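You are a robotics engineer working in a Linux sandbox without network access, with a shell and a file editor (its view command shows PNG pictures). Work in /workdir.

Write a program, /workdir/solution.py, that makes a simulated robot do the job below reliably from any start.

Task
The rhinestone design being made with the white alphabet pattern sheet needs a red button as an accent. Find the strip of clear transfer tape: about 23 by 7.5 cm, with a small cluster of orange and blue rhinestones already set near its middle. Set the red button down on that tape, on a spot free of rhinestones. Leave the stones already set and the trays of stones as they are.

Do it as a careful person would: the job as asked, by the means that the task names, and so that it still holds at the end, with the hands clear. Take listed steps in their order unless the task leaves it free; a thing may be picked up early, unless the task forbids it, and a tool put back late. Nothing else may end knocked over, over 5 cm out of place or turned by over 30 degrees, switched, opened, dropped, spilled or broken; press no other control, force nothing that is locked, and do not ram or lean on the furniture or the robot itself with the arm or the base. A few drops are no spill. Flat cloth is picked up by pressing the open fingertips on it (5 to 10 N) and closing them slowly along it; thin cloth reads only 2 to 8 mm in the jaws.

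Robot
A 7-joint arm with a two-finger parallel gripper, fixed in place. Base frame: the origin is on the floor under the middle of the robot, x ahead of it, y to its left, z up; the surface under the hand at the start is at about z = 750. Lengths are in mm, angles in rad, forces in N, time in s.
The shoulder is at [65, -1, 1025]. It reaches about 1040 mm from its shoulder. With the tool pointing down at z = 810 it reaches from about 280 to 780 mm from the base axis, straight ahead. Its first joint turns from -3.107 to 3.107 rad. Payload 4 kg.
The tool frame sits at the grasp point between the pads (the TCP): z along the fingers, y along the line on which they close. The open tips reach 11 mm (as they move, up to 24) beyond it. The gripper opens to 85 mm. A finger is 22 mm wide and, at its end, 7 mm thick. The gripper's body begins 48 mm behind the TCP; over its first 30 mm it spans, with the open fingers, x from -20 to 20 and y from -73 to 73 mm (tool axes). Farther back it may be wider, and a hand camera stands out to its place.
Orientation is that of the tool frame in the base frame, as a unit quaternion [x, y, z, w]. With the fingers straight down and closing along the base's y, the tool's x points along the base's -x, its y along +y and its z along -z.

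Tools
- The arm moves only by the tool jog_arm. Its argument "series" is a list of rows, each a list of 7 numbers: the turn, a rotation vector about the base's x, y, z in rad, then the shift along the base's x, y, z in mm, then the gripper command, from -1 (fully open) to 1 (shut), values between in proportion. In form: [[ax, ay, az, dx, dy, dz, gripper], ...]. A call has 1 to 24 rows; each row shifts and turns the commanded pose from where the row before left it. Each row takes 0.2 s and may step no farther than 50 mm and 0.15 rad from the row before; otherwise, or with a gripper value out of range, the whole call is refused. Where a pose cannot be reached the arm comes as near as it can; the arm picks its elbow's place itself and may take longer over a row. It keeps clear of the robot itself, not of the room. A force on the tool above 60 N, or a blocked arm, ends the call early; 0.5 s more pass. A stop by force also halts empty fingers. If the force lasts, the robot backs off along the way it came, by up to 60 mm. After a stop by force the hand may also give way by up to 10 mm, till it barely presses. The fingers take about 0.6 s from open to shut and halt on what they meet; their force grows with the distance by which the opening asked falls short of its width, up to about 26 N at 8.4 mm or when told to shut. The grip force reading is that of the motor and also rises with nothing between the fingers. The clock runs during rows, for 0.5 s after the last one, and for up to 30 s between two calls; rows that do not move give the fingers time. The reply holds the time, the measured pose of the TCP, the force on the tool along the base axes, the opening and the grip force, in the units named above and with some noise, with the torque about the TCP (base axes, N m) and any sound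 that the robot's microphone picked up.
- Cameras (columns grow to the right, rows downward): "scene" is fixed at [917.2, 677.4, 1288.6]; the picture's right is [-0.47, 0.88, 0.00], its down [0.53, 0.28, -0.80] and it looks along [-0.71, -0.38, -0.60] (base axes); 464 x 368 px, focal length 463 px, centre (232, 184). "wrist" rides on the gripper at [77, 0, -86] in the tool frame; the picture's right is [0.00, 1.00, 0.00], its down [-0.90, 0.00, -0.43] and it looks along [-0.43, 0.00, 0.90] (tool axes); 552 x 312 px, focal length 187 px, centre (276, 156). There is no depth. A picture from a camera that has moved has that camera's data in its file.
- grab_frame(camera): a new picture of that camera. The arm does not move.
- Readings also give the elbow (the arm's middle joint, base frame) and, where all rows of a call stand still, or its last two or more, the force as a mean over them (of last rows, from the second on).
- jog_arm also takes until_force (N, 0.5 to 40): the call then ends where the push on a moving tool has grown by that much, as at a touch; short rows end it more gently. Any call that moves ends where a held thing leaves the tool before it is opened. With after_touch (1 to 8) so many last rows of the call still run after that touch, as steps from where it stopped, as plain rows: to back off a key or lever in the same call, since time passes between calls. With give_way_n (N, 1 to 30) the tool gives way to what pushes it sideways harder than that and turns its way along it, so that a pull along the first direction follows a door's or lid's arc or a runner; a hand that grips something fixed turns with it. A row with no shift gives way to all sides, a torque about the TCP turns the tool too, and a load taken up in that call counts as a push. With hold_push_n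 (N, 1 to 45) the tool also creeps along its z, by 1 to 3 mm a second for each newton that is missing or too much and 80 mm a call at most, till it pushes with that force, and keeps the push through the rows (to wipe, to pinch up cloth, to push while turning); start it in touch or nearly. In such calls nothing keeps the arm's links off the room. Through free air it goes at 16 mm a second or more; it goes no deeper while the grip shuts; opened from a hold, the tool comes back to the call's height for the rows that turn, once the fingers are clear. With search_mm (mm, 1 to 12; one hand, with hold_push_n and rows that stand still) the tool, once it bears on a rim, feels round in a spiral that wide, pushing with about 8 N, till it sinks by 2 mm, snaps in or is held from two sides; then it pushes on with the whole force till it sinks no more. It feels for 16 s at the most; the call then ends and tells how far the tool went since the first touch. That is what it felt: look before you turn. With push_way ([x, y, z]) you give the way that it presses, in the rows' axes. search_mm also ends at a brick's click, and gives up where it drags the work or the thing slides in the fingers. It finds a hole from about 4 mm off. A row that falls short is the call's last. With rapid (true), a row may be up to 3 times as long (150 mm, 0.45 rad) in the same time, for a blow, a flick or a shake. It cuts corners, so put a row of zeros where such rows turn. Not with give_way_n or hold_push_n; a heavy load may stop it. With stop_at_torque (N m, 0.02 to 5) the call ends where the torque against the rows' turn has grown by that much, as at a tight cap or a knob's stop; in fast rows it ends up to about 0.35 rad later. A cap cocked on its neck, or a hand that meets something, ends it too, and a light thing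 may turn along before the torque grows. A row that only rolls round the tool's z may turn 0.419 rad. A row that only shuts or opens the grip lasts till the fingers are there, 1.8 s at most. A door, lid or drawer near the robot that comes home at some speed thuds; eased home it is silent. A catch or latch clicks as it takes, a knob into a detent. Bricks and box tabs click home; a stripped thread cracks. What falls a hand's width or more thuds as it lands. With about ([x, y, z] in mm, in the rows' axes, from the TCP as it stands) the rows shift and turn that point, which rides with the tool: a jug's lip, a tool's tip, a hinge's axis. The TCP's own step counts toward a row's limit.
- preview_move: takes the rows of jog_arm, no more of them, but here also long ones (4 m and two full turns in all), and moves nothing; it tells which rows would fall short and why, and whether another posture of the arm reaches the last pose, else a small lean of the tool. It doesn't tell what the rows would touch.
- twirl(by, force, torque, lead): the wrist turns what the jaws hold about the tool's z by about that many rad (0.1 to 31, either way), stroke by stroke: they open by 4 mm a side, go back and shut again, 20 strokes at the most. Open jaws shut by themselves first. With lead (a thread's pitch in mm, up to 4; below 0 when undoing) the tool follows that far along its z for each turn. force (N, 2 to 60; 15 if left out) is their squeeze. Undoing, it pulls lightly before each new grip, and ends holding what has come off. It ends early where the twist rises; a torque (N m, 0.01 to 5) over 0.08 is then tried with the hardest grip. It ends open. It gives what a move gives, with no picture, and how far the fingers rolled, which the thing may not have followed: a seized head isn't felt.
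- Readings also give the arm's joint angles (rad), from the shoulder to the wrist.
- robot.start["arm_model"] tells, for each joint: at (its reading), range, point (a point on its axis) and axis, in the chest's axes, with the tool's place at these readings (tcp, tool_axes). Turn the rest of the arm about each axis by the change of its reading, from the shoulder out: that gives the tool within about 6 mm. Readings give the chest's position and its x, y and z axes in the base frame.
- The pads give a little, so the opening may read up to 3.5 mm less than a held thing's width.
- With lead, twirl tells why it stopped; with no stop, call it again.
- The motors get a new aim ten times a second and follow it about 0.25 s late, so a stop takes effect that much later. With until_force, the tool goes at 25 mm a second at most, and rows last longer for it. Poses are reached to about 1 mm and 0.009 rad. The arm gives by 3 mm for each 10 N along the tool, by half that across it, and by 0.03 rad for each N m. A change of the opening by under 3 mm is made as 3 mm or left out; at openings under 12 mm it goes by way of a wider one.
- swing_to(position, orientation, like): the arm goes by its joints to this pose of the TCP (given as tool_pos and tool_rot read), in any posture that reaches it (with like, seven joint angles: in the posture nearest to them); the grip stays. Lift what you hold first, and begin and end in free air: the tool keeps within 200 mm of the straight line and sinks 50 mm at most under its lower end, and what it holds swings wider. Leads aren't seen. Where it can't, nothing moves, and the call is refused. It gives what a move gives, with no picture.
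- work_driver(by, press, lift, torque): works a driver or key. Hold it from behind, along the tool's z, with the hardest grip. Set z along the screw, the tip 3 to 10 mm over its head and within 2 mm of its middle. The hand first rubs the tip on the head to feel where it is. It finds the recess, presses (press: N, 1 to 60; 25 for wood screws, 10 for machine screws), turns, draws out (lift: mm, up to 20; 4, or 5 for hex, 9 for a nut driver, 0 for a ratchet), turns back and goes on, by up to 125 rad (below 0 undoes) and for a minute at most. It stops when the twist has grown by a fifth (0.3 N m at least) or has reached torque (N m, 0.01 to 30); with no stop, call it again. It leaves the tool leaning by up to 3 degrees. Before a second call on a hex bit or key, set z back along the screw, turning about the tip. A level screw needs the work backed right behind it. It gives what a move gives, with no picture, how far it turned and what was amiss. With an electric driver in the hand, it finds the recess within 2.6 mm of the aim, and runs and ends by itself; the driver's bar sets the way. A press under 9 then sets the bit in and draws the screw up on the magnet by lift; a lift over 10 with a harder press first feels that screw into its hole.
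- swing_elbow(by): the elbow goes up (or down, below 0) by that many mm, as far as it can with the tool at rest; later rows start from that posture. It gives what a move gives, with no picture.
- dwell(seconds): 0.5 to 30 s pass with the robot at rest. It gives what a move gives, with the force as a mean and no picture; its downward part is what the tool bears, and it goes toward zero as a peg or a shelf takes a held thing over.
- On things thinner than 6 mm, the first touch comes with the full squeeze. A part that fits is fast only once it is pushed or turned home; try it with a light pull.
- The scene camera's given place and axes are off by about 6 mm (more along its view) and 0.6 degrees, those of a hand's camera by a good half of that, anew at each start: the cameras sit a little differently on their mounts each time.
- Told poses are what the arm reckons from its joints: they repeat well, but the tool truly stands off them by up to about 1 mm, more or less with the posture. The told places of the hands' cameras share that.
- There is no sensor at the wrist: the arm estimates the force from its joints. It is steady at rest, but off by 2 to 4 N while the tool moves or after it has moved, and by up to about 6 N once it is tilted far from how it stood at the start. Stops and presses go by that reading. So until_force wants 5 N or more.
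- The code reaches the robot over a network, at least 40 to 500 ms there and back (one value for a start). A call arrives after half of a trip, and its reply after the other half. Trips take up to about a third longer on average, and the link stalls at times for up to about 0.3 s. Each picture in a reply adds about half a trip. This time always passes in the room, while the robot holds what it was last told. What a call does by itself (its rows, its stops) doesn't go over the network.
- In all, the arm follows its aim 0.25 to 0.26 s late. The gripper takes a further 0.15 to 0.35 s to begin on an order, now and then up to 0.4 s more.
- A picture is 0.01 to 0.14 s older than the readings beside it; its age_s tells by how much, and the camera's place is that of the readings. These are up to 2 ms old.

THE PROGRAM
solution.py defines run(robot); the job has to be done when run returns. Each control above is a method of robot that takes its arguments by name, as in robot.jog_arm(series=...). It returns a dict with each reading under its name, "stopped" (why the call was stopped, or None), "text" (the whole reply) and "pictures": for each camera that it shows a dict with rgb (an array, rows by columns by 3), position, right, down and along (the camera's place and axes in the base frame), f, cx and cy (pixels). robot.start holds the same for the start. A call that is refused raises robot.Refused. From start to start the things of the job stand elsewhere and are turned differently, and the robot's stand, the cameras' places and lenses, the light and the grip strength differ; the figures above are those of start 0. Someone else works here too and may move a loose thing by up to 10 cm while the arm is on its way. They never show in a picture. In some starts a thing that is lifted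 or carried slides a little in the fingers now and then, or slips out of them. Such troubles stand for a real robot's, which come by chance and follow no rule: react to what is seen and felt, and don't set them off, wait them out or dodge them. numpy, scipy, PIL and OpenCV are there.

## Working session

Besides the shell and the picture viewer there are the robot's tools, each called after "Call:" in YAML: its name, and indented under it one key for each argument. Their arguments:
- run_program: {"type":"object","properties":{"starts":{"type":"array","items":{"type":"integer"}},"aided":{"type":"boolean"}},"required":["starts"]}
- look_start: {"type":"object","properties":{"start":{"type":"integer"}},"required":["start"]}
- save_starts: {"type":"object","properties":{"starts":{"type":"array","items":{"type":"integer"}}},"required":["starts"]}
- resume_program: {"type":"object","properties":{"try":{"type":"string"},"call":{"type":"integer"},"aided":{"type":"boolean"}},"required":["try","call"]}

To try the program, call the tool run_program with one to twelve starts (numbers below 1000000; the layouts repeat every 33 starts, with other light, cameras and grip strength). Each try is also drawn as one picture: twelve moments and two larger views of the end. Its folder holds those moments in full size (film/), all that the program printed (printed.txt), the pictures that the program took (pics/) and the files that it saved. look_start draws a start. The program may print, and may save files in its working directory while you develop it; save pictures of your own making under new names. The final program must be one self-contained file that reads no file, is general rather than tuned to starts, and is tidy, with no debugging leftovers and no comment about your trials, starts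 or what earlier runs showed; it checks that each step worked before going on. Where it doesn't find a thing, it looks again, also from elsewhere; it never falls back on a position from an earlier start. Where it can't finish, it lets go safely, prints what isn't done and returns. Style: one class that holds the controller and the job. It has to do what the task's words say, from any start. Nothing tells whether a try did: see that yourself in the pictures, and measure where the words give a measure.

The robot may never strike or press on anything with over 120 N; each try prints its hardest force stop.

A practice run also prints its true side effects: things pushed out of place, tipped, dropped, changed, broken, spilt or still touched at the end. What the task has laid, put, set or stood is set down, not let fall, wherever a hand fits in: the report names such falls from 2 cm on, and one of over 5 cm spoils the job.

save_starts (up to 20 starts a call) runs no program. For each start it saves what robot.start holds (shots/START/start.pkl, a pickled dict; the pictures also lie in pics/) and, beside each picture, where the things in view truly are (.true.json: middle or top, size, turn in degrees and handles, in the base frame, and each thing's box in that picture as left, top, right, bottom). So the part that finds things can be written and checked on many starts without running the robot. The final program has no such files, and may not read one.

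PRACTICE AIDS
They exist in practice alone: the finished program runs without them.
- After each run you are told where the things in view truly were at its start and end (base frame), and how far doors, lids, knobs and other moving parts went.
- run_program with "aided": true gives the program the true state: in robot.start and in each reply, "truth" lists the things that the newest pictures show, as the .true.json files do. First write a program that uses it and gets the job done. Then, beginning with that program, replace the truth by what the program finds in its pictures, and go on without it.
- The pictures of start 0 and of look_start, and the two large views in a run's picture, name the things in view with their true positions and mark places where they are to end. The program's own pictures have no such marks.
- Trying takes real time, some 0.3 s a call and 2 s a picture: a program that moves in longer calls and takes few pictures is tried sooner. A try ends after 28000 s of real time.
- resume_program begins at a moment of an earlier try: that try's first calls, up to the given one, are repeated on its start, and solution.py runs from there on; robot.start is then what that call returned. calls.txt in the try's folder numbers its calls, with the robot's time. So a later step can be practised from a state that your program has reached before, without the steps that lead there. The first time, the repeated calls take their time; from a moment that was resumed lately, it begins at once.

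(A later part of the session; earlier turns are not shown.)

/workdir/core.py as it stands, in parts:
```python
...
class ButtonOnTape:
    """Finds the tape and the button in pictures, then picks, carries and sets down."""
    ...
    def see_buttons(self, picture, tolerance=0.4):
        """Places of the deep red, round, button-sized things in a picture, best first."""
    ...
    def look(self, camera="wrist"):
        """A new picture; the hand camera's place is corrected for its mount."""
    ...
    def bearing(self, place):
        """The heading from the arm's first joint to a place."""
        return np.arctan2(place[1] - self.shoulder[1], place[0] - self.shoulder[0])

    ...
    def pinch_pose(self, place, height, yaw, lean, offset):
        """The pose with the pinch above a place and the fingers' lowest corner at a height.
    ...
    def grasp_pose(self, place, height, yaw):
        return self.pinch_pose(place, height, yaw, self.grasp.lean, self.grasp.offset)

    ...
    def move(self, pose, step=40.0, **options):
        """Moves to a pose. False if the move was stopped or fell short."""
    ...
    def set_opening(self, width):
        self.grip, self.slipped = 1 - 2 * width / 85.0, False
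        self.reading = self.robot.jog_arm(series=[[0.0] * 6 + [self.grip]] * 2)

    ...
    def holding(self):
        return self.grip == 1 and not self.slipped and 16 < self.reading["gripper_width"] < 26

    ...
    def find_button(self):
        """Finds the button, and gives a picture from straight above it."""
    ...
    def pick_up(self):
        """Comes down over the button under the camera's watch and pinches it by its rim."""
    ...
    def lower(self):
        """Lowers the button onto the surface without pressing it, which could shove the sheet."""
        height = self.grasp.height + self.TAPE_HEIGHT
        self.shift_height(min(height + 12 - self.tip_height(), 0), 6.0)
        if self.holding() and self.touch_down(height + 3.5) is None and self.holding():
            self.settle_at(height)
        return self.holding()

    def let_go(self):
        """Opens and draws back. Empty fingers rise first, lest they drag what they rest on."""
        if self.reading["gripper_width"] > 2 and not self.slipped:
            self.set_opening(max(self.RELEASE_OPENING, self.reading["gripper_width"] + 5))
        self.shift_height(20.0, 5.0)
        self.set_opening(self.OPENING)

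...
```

Call:
run_program:
  starts: [7,25]
  aided: true

```text
start 7: the program ran to its end; ended at 552 s after 418 calls; force stops 0; side effects: none; picture: runs/013_start7/film.png
truly, at the start (base frame, mm): button middle [445.0, 464.0, 752.0], turned 99.0 degrees; transfer tape middle [241.0, 438.0, 750.0], its own corners [[355.0, 468.0, 750.0], [129.0, 475.0, 750.0], [127.0, 407.0, 750.0], [353.0, 400.0, 750.0]], 100% lying open; roll of transfer tape middle [585.0, 335.0, 784.0], turned 180.0 degrees; pot lid middle [663.0, 318.0, 772.0], turned 180.0 degrees; wax picker middle [343.0, 349.0, 753.0], turned 131.0 degrees; pot lid middle [727.0, 320.0, 772.0], turned 180.0 degrees; pot lid middle [663.0, 385.0, 772.0], turned 180.0 degrees
truly, at the end (base frame, mm): button middle [552.0, 467.0, 752.0], turned 114.0 degrees; transfer tape middle [241.0, 438.0, 750.0], its own corners [[355.0, 468.0, 750.0], [129.0, 475.0, 750.0], [127.0, 407.0, 750.0], [353.0, 400.0, 750.0]], 100% lying open; pink sorting tray middle [606.0, 456.0, 755.0], turned -86.0 degrees; roll of transfer tape middle [585.0, 335.0, 784.0], turned 180.0 degrees; pot lid middle [663.0, 385.0, 772.0], turned 180.0 degrees; blue stone pot middle [663.0, 385.0, 761.0], turned 180.0 degrees; stone brush middle [570.0, 622.0, 755.0], turned -88.0 degrees; button middle [460.0, 595.0, 752.0], turned 180.0 degrees; pot lid middle [663.0, 318.0, 772.0], turned 180.0 degrees; pot lid middle [724.0, 387.0, 772.0], turned 180.0 degrees; red stone pot middle [663.0, 318.0, 761.0], turned 180.0 degrees; tweezers middle [508.0, 655.0, 754.0], turned 180.0 degrees; tweezer leg middle [503.0, 647.0, 754.0], turned to -0.0 degrees (shut 0.0, open 4.0); green stone pot middle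 [724.0, 387.0, 761.0], turned 180.0 degrees; pot lid middle [727.0, 320.0, 772.0], turned 180.0 degrees; crystal stone pot middle [727.0, 320.0, 761.0], turned 180.0 degrees
truly, parts that move: tweezer leg turns from 0 (shut) to 4 (open) degrees: -0 at the start, -0 to -0 on the way, -0 at the end
-0.4 0 0 pinch 0.1 w 21.5 f 27.0 -> 0.0 held False k2
0.2 0 0 pinch 0.55 w 21.2 f 27.8 -> 21.2 held True k3
0.8 0 0 pinch 2.99 the fingers missed the button w 0.0
1.3 0 0 pinch 3.29 the fingers missed the button w 0.0
-0.4 -7.5 0 pinch 0.07 w 21.5 f 28.3 -> 21.5 held True k3
0.2 -7.5 0 pinch 1.21 w 21.5 f 27.8 -> 21.5 held True k3
0.8 -7.5 0 pinch 2.99 the fingers missed the button w 0.0
1.3 -7.5 0 pinch 3.29 the fingers missed the button w 0.0
-0.4 7.5 0 pinch -0.13 w 21.5 f 27.9 -> 21.5 held True k3
0.2 7.5 0 pinch 0.05 w 21.2 f 27.3 -> 21.2 held True k3
0.8 7.5 0 pinch 1.0 w 21.2 f 27.5 -> 21.2 held True k3
1.3 7.5 0 pinch 3.23 the fingers missed the button w 0.0
0 -5 0 pinch 0.27 w 21.5 f 27.6 -> 0.0 held False k3
0 -9.5 0 pinch 0.37 w 21.5 f 27.8 -> 0.0 held False k0
-0.4 -7.5 0.3 pinch 0.1 w 21.2 f 27.6 -> 0.0 held False k2
-0.4 -5 0.2 pinch 1.04 the button has moved w 36.0
-0.4 -7.5 0.42 pinch 0.36 w 21.5 f 27.8 -> 21.5 held True k3
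1.8 0 0 pinch 3.33 the fingers missed the button w 0.0

start 25: the program ran to its end; ended at 628 s after 494 calls; force stops 0; side effects: none; picture: runs/013_start25/film.png
truly, at the start (base frame, mm): button middle [510.0, 212.0, 752.0], turned 49.0 degrees; transfer tape middle [762.0, 41.0, 750.0], its own corners [[732.0, 155.0, 750.0], [725.0, -71.0, 750.0], [793.0, -73.0, 750.0], [800.0, 153.0, 750.0]], 100% lying open; tweezer leg middle [552.0, 302.0, 754.0], turned to -0.0 degrees (shut 0.0, open 4.0); tweezers middle [545.0, 307.0, 754.0], turned -90.0 degrees; button middle [636.0, 260.0, 752.0], turned -90.0 degrees; tray of orange stones middle [608.0, -24.0, 755.0], turned 44.0 degrees; tray of blue stones middle [658.0, 53.0, 756.0], turned 179.0 degrees; stone brush middle [578.0, 370.0, 755.0], turned 2.0 degrees; pattern sheet middle [750.0, 50.0, 750.0], its own corners [[652.0, 203.0, 750.0], [638.0, -94.0, 750.0], [848.0, -103.0, 750.0], [862.0, 193.0, 750.0]], 100% lying open; yellow sorting tray middle [519.0, -195.0, 755.0], turned -70.0 degrees; tray of purple stones middle [664.0, -113.0, 755.0], turned -139.0 degrees
truly, at the end (base frame, mm): button middle [602.0, 170.0, 752.0], turned 41.0 degrees; transfer tape middle [762.0, 41.0, 750.0], its own corners [[732.0, 155.0, 750.0], [725.0, -71.0, 750.0], [793.0, -73.0, 750.0], [800.0, 153.0, 750.0]], 100% lying open; button middle [636.0, 260.0, 752.0], turned -90.0 degrees; tweezer leg middle [552.0, 302.0, 754.0], turned to -0.0 degrees (shut 0.0, open 4.0); tweezers middle [545.0, 307.0, 754.0], turned -90.0 degrees; tray of blue stones middle [658.0, 53.0, 756.0], turned 179.0 degrees; stone brush middle [578.0, 370.0, 755.0], turned 2.0 degrees; pattern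 sheet middle [750.0, 50.0, 750.0], its own corners [[652.0, 203.0, 750.0], [638.0, -94.0, 750.0], [848.0, -103.0, 750.0], [862.0, 193.0, 750.0]], 100% lying open; tray of orange stones middle [608.0, -24.0, 755.0], turned 44.0 degrees; pink sorting tray middle [753.0, 396.0, 755.0], turned 5.0 degrees; tray of purple stones middle [664.0, -113.0, 755.0], turned -139.0 degrees; tray of green stones middle [744.0, -103.0, 755.0], turned 157.0 degrees; roll of transfer tape middle [865.0, 385.0, 784.0], turned -90.0 degrees; yellow sorting tray middle [519.0, -195.0, 755.0], turned -70.0 degrees; black patch middle [580.0, 578.0, 762.0], its own corners [[485.0, 695.0, 762.0], [506.0, 446.0, 762.0], [676.0, 461.0, 762.0], [654.0, 710.0, 762.0]], 100% lying open; pressing mat middle [580.0, 580.0, 756.0], turned -90.0 degrees
truly, parts that move: tweezer leg turns from 0 (shut) to 4 (open) degrees: -0 at the start, -0 to -0 on the way, -0 at the end
-0.4 0 0 pinch -0.27 w 21.7 f 34.6 -> 0.0 held False k2
0.2 0 0 pinch 0.59 w 21.7 f 35.0 -> 21.7 held True k3
0.8 0 0 pinch 0.92 w 21.7 f 34.8 -> 0.0 held False k0
1.3 0 0 pinch 0.89 w 21.7 f 34.6 -> 21.7 held True k3
-0.4 -7.5 0 pinch -0.08 w 21.7 f 34.9 -> 21.7 held True k3
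0.2 -7.5 0 pinch 0.02 w 21.7 f 34.8 -> 21.7 held True k3
0.8 -7.5 0 pinch 0.72 w 21.7 f 35.0 -> 21.7 held True k3
1.3 -7.5 0 pinch 3.33 the fingers missed the button w 0.0
-0.4 7.5 0 pinch -0.01 w 21.7 f 34.5 -> 21.7 held True k3
0.2 7.5 0 pinch 0.6 w 21.3 f 34.9 -> 21.3 held True k3
0.8 7.5 0 pinch 1.1 the button slipped out as it was lifted w 0.0
1.3 7.5 0 pinch 1.5 the fingers missed the button w 0.0
0 -5 0 pinch 0.09 w 21.7 f 34.9 -> 0.0 held False k3
0 -9.5 0 pinch 0.07 w 21.3 f 34.6 -> 21.3 held True k3
-0.4 -7.5 0.3 pinch 0.25 w 21.3 f 35.2 -> 0.0 held False k2
-0.4 -5 0.2 pinch -0.11 w 21.3 f 34.7 -> 21.3 held True k3
-0.4 -7.5 0.42 pinch -0.03 w 21.3 f 34.9 -> 21.3 held True k3
1.8 0 0 pinch 2.83 the fingers missed the button w 0.0
```

```bash
cd /workdir && cat > exp3.py <<'E'


def run(robot):
    J = ButtonOnTape(robot)
    J.set_opening(36)
    J.button = J.see_buttons(robot.start["pictures"]["scene"])[0]
    J.tape = SimpleNamespace(centre=J.button)
    J.find_button()
    home = J.button.copy()
    so = J.set_opening
    J.holding = lambda: not J.slipped and 19.5 < J.reading["gripper_width"] < 26
    J.CARRY_HEIGHT = 16.0
    J.travel = lambda p: J.move(p)
    J.PINCH_HEIGHT = -0.2
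    def watch():
        p = robot.grab_frame(camera="wrist")["pictures"]["wrist"]["rgb"].astype(float)[150:215, 250:302]
        m = np.clip((p[..., 0] - p[..., 1:].max(2)) / (p[..., 0] + 25) - .12, 0, .15)
        if m.sum() < 3: return "-"
        r = m.sum(1); y = (r * np.arange(65)).sum() / r.sum()
        return f"{y:.1f}/{np.sqrt((r * (np.arange(65) - y) ** 2).sum() / r.sum()):.1f}"
    for n in range(12):
        w = (0, 18)[n % 2]
        J.set_opening = lambda x: so(w if x == 0 else x)
        J.grasp = SimpleNamespace(place=J.button, yaw=J.bearing(J.button), lean=0, offset=0, height=0, confirmed=False)
        try:
            J.move(J.grasp_pose(J.button, 30, J.grasp.yaw))
            J.pick_up()
            log = [J.reading["gripper_width"], J.reading["grip_force"], watch()]
            a = J.aim.copy(); a[:2] += home - J.button
            for k in range(4):
                J.move(a + [30 * (-1) ** k, 0, 0, 0, 0], 20.0)
                if J.holding(): J.move(a + [0, 30 * (-1) ** k, 0, 0, 0], 20.0)
                log.append(watch() if J.holding() else f"LOST {J.reading['gripper_width']} {J.slipped}")
                if not J.holding(): break
            if J.holding(): J.move(a); J.lower()
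        except RuntimeError as e:
            log = [str(e)]
        J.let_go()
        print(w, round(J.grasp.height - G[0], 2), *log)
        J.move(J.pinch_pose(J.button, 75, J.grasp.yaw, 0, 0))
        b = J.see_buttons(J.look())
        if b: J.button = b[0]
G = [0]
_t = ButtonOnTape.touch_down
def _td(s, lo):
    r = _t(s, lo)
    if lo < 0 and r is not None: G[0] = r
    return r
ButtonOnTape.touch_down = _td
E
cat core.py exp3.py > solution.py
```

```text
(no output)
```

Call:
run_program:
  starts: [7,25,32]
  aided: true

```text
start 7: the program ran to its end; ended at 423 s after 344 calls; force stops 0; side effects: none; picture: runs/014_start7/film.png
truly, at the start (base frame, mm): button middle [445.0, 464.0, 752.0], turned 99.0 degrees; transfer tape middle [241.0, 438.0, 750.0], its own corners [[355.0, 468.0, 750.0], [129.0, 475.0, 750.0], [127.0, 407.0, 750.0], [353.0, 400.0, 750.0]], 100% lying open; roll of transfer tape middle [585.0, 335.0, 784.0], turned 180.0 degrees; pot lid middle [663.0, 318.0, 772.0], turned 180.0 degrees; wax picker middle [343.0, 349.0, 753.0], turned 131.0 degrees; pot lid middle [727.0, 320.0, 772.0], turned 180.0 degrees; pot lid middle [663.0, 385.0, 772.0], turned 180.0 degrees
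truly, at the end (base frame, mm): button middle [444.0, 463.0, 752.0], turned 101.0 degrees; transfer tape middle [241.0, 438.0, 750.0], its own corners [[355.0, 468.0, 750.0], [129.0, 475.0, 750.0], [127.0, 407.0, 750.0], [353.0, 400.0, 750.0]], 100% lying open; button middle [460.0, 595.0, 752.0], turned 180.0 degrees; pink sorting tray middle [596.0, 447.0, 755.0], turned -85.0 degrees; wax picker middle [343.0, 349.0, 753.0], turned 131.0 degrees; roll of transfer tape middle [585.0, 335.0, 784.0], turned 180.0 degrees; stone brush middle [570.0, 622.0, 755.0], turned -88.0 degrees; tweezer leg middle [503.0, 647.0, 754.0], turned to -0.0 degrees (shut 0.0, open 4.0); tweezers middle [508.0, 655.0, 754.0], turned 180.0 degrees; pattern sheet middle [250.0, 450.0, 750.0], its own corners [[403.0, 548.0, 750.0], [107.0, 562.0, 750.0], [97.0, 352.0, 750.0], [394.0, 338.0, 750.0]], 100% lying open; tray of blue stones middle [253.0, 541.0, 756.0], turned 89.0 degrees; pot lid middle [663.0, 385.0, 772.0], turned 180.0 degrees; blue stone pot middle [663.0, 385.0, 761.0], turned 180.0 degrees; pot lid middle [663.0, 318.0, 772.0], turned 180.0 degrees; red stone pot middle [663.0, 318.0, 761.0], turned 180.0 degrees; tray of orange stones middle [176.0, 592.0, 755.0], turned -46.0 degrees
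truly, parts that move: tweezer leg turns from 0 (shut) to 4 (open) degrees: -0 at the start, -0 to -0 on the way, -0 at the end
0 0.1 21.5 28.0 42.0/5.7 41.9/5.8 42.0/5.7 41.9/5.7 42.0/5.7
18 0.21 21.5 18.0 40.1/5.8 LOST 17.7 True
0 0.2 21.5 28.2 41.2/5.8 41.1/5.8 41.2/5.9 41.2/5.8 41.2/5.9
18 0.17 21.5 18.0 41.3/5.9 LOST 18.0 True
0 -0.13 21.5 27.5 41.5/5.7 41.4/5.7 41.5/5.7 41.5/5.7 41.5/5.7
18 0.31 21.5 18.6 40.8/5.8 40.8/5.8 LOST 17.7 True
0 0.17 21.5 27.3 40.8/5.7 40.8/5.7 40.7/5.7 LOST 0.0 True
18 -0.13 21.5 18.3 41.0/5.8 41.1/5.8 41.1/5.8 LOST 17.7 True
0 1.3 the button slipped out as it was lifted
18 0.17 21.5 18.7 41.0/5.8 LOST 16.8 True
0 0.2 21.5 27.7 40.3/5.8 40.3/5.8 40.4/5.8 40.3/5.8 40.4/5.8
18 0.21 21.5 18.3 41.0/5.8 41.1/5.8 41.1/5.8 41.0/5.8 41.1/5.8

start 25: the program ran to its end; ended at 442 s after 381 calls; force stops 0; side effects: none; picture: runs/014_start25/film.png
truly, at the start (base frame, mm): button middle [510.0, 212.0, 752.0], turned 49.0 degrees; transfer tape middle [762.0, 41.0, 750.0], its own corners [[732.0, 155.0, 750.0], [725.0, -71.0, 750.0], [793.0, -73.0, 750.0], [800.0, 153.0, 750.0]], 100% lying open; tweezer leg middle [552.0, 302.0, 754.0], turned to -0.0 degrees (shut 0.0, open 4.0); tweezers middle [545.0, 307.0, 754.0], turned -90.0 degrees; button middle [636.0, 260.0, 752.0], turned -90.0 degrees; tray of orange stones middle [608.0, -24.0, 755.0], turned 44.0 degrees; tray of blue stones middle [658.0, 53.0, 756.0], turned 179.0 degrees; stone brush middle [578.0, 370.0, 755.0], turned 2.0 degrees; pattern sheet middle [750.0, 50.0, 750.0], its own corners [[652.0, 203.0, 750.0], [638.0, -94.0, 750.0], [848.0, -103.0, 750.0], [862.0, 193.0, 750.0]], 100% lying open; yellow sorting tray middle [519.0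, -195.0, 755.0], turned -70.0 degrees; tray of purple stones middle [664.0, -113.0, 755.0], turned -139.0 degrees
truly, at the end (base frame, mm): button middle [543.0, 203.0, 752.0], turned 42.0 degrees; transfer tape middle [762.0, 41.0, 750.0], its own corners [[732.0, 155.0, 750.0], [725.0, -71.0, 750.0], [793.0, -73.0, 750.0], [800.0, 153.0, 750.0]], 100% lying open; tweezer leg middle [552.0, 302.0, 754.0], turned to -0.0 degrees (shut 0.0, open 4.0); tweezers middle [545.0, 307.0, 754.0], turned -90.0 degrees; button middle [636.0, 260.0, 752.0], turned -90.0 degrees; stone brush middle [578.0, 370.0, 755.0], turned 2.0 degrees; tray of blue stones middle [658.0, 53.0, 756.0], turned 179.0 degrees; tray of orange stones middle [608.0, -24.0, 755.0], turned 44.0 degrees; pattern sheet middle [750.0, 50.0, 750.0], its own corners [[652.0, 203.0, 750.0], [638.0, -94.0, 750.0], [848.0, -103.0, 750.0], [862.0, 193.0, 750.0]], 100% lying open; pink sorting tray middle [753.0, 396.0, 755.0], turned 5.0 degrees; tray of purple stones middle [664.0, -113.0, 755.0], turned -139.0 degrees; black patch middle [580.0, 578.0, 762.0], its own corners [[485.0, 695.0, 762.0], [506.0, 446.0, 762.0], [676.0, 461.0, 762.0], [654.0, 710.0, 762.0]], 100% lying open; pressing mat middle [580.0, 580.0, 756.0], turned -90.0 degrees; roll of transfer tape middle [865.0, 385.0, 784.0], turned -90.0 degrees; yellow sorting tray middle [519.0, -195.0, 755.0], turned -70.0 degrees; tray of green stones middle [744.0, -103.0, 755.0], turned 157.0 degrees
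truly, parts that move: tweezer leg turns from 0 (shut) to 4 (open) degrees: -0 at the start, -0 to -0 on the way, -0 at the end
0 0 the button has moved
18 -0.06 22.0 20.1 35.8/6.9 35.8/6.9 35.8/6.8 35.8/6.8 35.8/6.8
0 0.04 22.0 34.5 36.3/6.8 36.3/6.8 36.3/6.8 36.3/6.8 36.3/6.8
18 -0.08 21.7 20.3 36.9/6.8 36.9/6.8 36.8/6.8 36.8/6.8 LOST 16.3 True
0 -0.13 21.7 34.7 35.6/6.8 35.7/6.8 34.9/6.8 34.9/6.8 34.9/6.8
18 0.02 21.7 20.7 35.3/6.8 LOST 17.7 True
0 0.33 21.7 35.2 36.9/6.8 36.9/6.8 36.9/6.8 36.9/6.8 36.9/6.8
18 -0.1 21.3 20.2 36.6/6.8 36.6/6.8 36.5/6.7 36.6/6.8 36.6/6.7
0 0.15 21.3 34.8 35.9/6.8 35.9/6.8 LOST 0.0 True
18 0.39 21.7 20.8 36.0/6.8 36.1/6.8 36.0/6.8 36.1/6.8 36.0/6.8
0 0.17 21.7 35.5 35.9/6.8 35.9/6.8 35.9/6.8 35.9/6.8 35.9/6.8
18 0.2 21.3 19.9 36.2/6.8 LOST 15.2 True

start 32: the program ran to its end; ended at 503 s after 383 calls; force stops 0; side effects: none; picture: runs/014_start32/film.png
truly, at the start (base frame, mm): button middle [627.0, 369.0, 752.0], turned -15.0 degrees; transfer tape middle [409.0, 281.0, 750.0], its own corners [[511.0, 222.0, 750.0], [357.0, 386.0, 750.0], [307.0, 340.0, 750.0], [462.0, 175.0, 750.0]], 100% lying open; tray of green stones middle [320.0, 394.0, 755.0], turned 22.0 degrees; pattern sheet middle [424.0, 283.0, 750.0], its own corners [[602.0, 244.0, 750.0], [402.0, 463.0, 750.0], [247.0, 322.0, 750.0], [447.0, 102.0, 750.0]], 100% lying open; tray of purple stones middle [370.0, 458.0, 755.0], turned 86.0 degrees; tray of blue stones middle [491.0, 345.0, 756.0], turned 44.0 degrees; wax picker middle [418.0, 146.0, 753.0], turned 86.0 degrees; tray of orange stones middle [472.0, 436.0, 755.0], turned -91.0 degrees; yellow sorting tray middle [415.0, 620.0, 755.0], turned 155.0 degrees; button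 middle [670.0, 231.0, 752.0], turned 135.0 degrees; squeegee middle [311.0, 700.0, 756.0], turned -147.0 degrees
truly, at the end (base frame, mm): button middle [607.0, 361.0, 752.0], turned -18.0 degrees; transfer tape middle [409.0, 281.0, 750.0], its own corners [[511.0, 222.0, 750.0], [357.0, 386.0, 750.0], [307.0, 340.0, 750.0], [462.0, 175.0, 750.0]], 100% lying open; tray of blue stones middle [491.0, 345.0, 756.0], turned 44.0 degrees; tray of orange stones middle [472.0, 436.0, 755.0], turned -91.0 degrees; button middle [670.0, 231.0, 752.0], turned 135.0 degrees; tweezer leg middle [743.0, 244.0, 754.0], turned to -0.0 degrees (shut 0.0, open 4.0); pattern sheet middle [424.0, 283.0, 750.0], its own corners [[602.0, 244.0, 750.0], [402.0, 463.0, 750.0], [247.0, 322.0, 750.0], [447.0, 102.0, 750.0]], 100% lying open; tweezers middle [751.0, 246.0, 754.0], turned 135.0 degrees; tray of purple stones middle [370.0, 458.0, 755.0], turned 86.0 degrees; stone brush middle [772.0, 178.0, 755.0], turned -133.0 degrees; tray of green stones middle [320.0, 394.0, 755.0], turned 22.0 degrees; wax picker middle [418.0, 146.0, 753.0], turned 86.0 degrees; yellow sorting tray middle [415.0, 620.0, 755.0], turned 155.0 degrees; pink sorting tray middle [667.0, 36.0, 755.0], turned -130.0 degrees; roll of transfer tape middle [580.0, -35.0, 784.0], turned 135.0 degrees; pot lid middle [670.0, -55.0, 772.0], turned 135.0 degrees
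truly, parts that move: tweezer leg turns from 0 (shut) to 4 (open) degrees: -0 at the start, -0 to -0 on the way, -0 at the end
0 0.34 21.6 40.5 36.9/6.7 37.7/6.5 37.0/6.9 37.3/6.5 37.1/7.0
18 0.24 21.6 19.4 36.2/7.0 35.9/6.9 35.9/6.8 35.8/6.9 36.2/6.9
0 0.21 21.6 40.4 36.9/6.6 37.0/6.8 37.0/6.8 37.1/6.8 37.1/6.8
18 0.61 21.1 19.6 36.6/6.6 36.6/6.5 36.5/6.5 36.3/6.5 36.5/6.6
0 0.31 21.6 40.6 37.1/6.5 37.6/6.5 LOST 0.0 True
18 0.26 21.6 18.9 37.1/6.8 36.9/6.8 36.8/6.7 37.1/6.8 37.1/6.8
0 0.01 21.6 40.7 36.0/6.8 LOST 18.5 False
18 0.06 21.6 18.7 36.3/6.4 36.4/6.5 35.9/6.6 36.5/6.4 36.0/6.9
0 0.39 21.6 40.4 36.9/6.6 36.8/6.7 36.4/6.8 36.8/6.6 36.3/6.6
18 0.14 21.6 19.3 36.3/6.7 36.8/6.8 36.2/6.5 LOST 16.1 True
0 0.04 21.6 40.7 37.8/6.6 37.0/6.7 LOST 0.0 True
18 0.36 21.6 19.6 37.1/6.7 37.0/6.7 36.7/6.8 36.8/6.7 LOST 17.6 True
```

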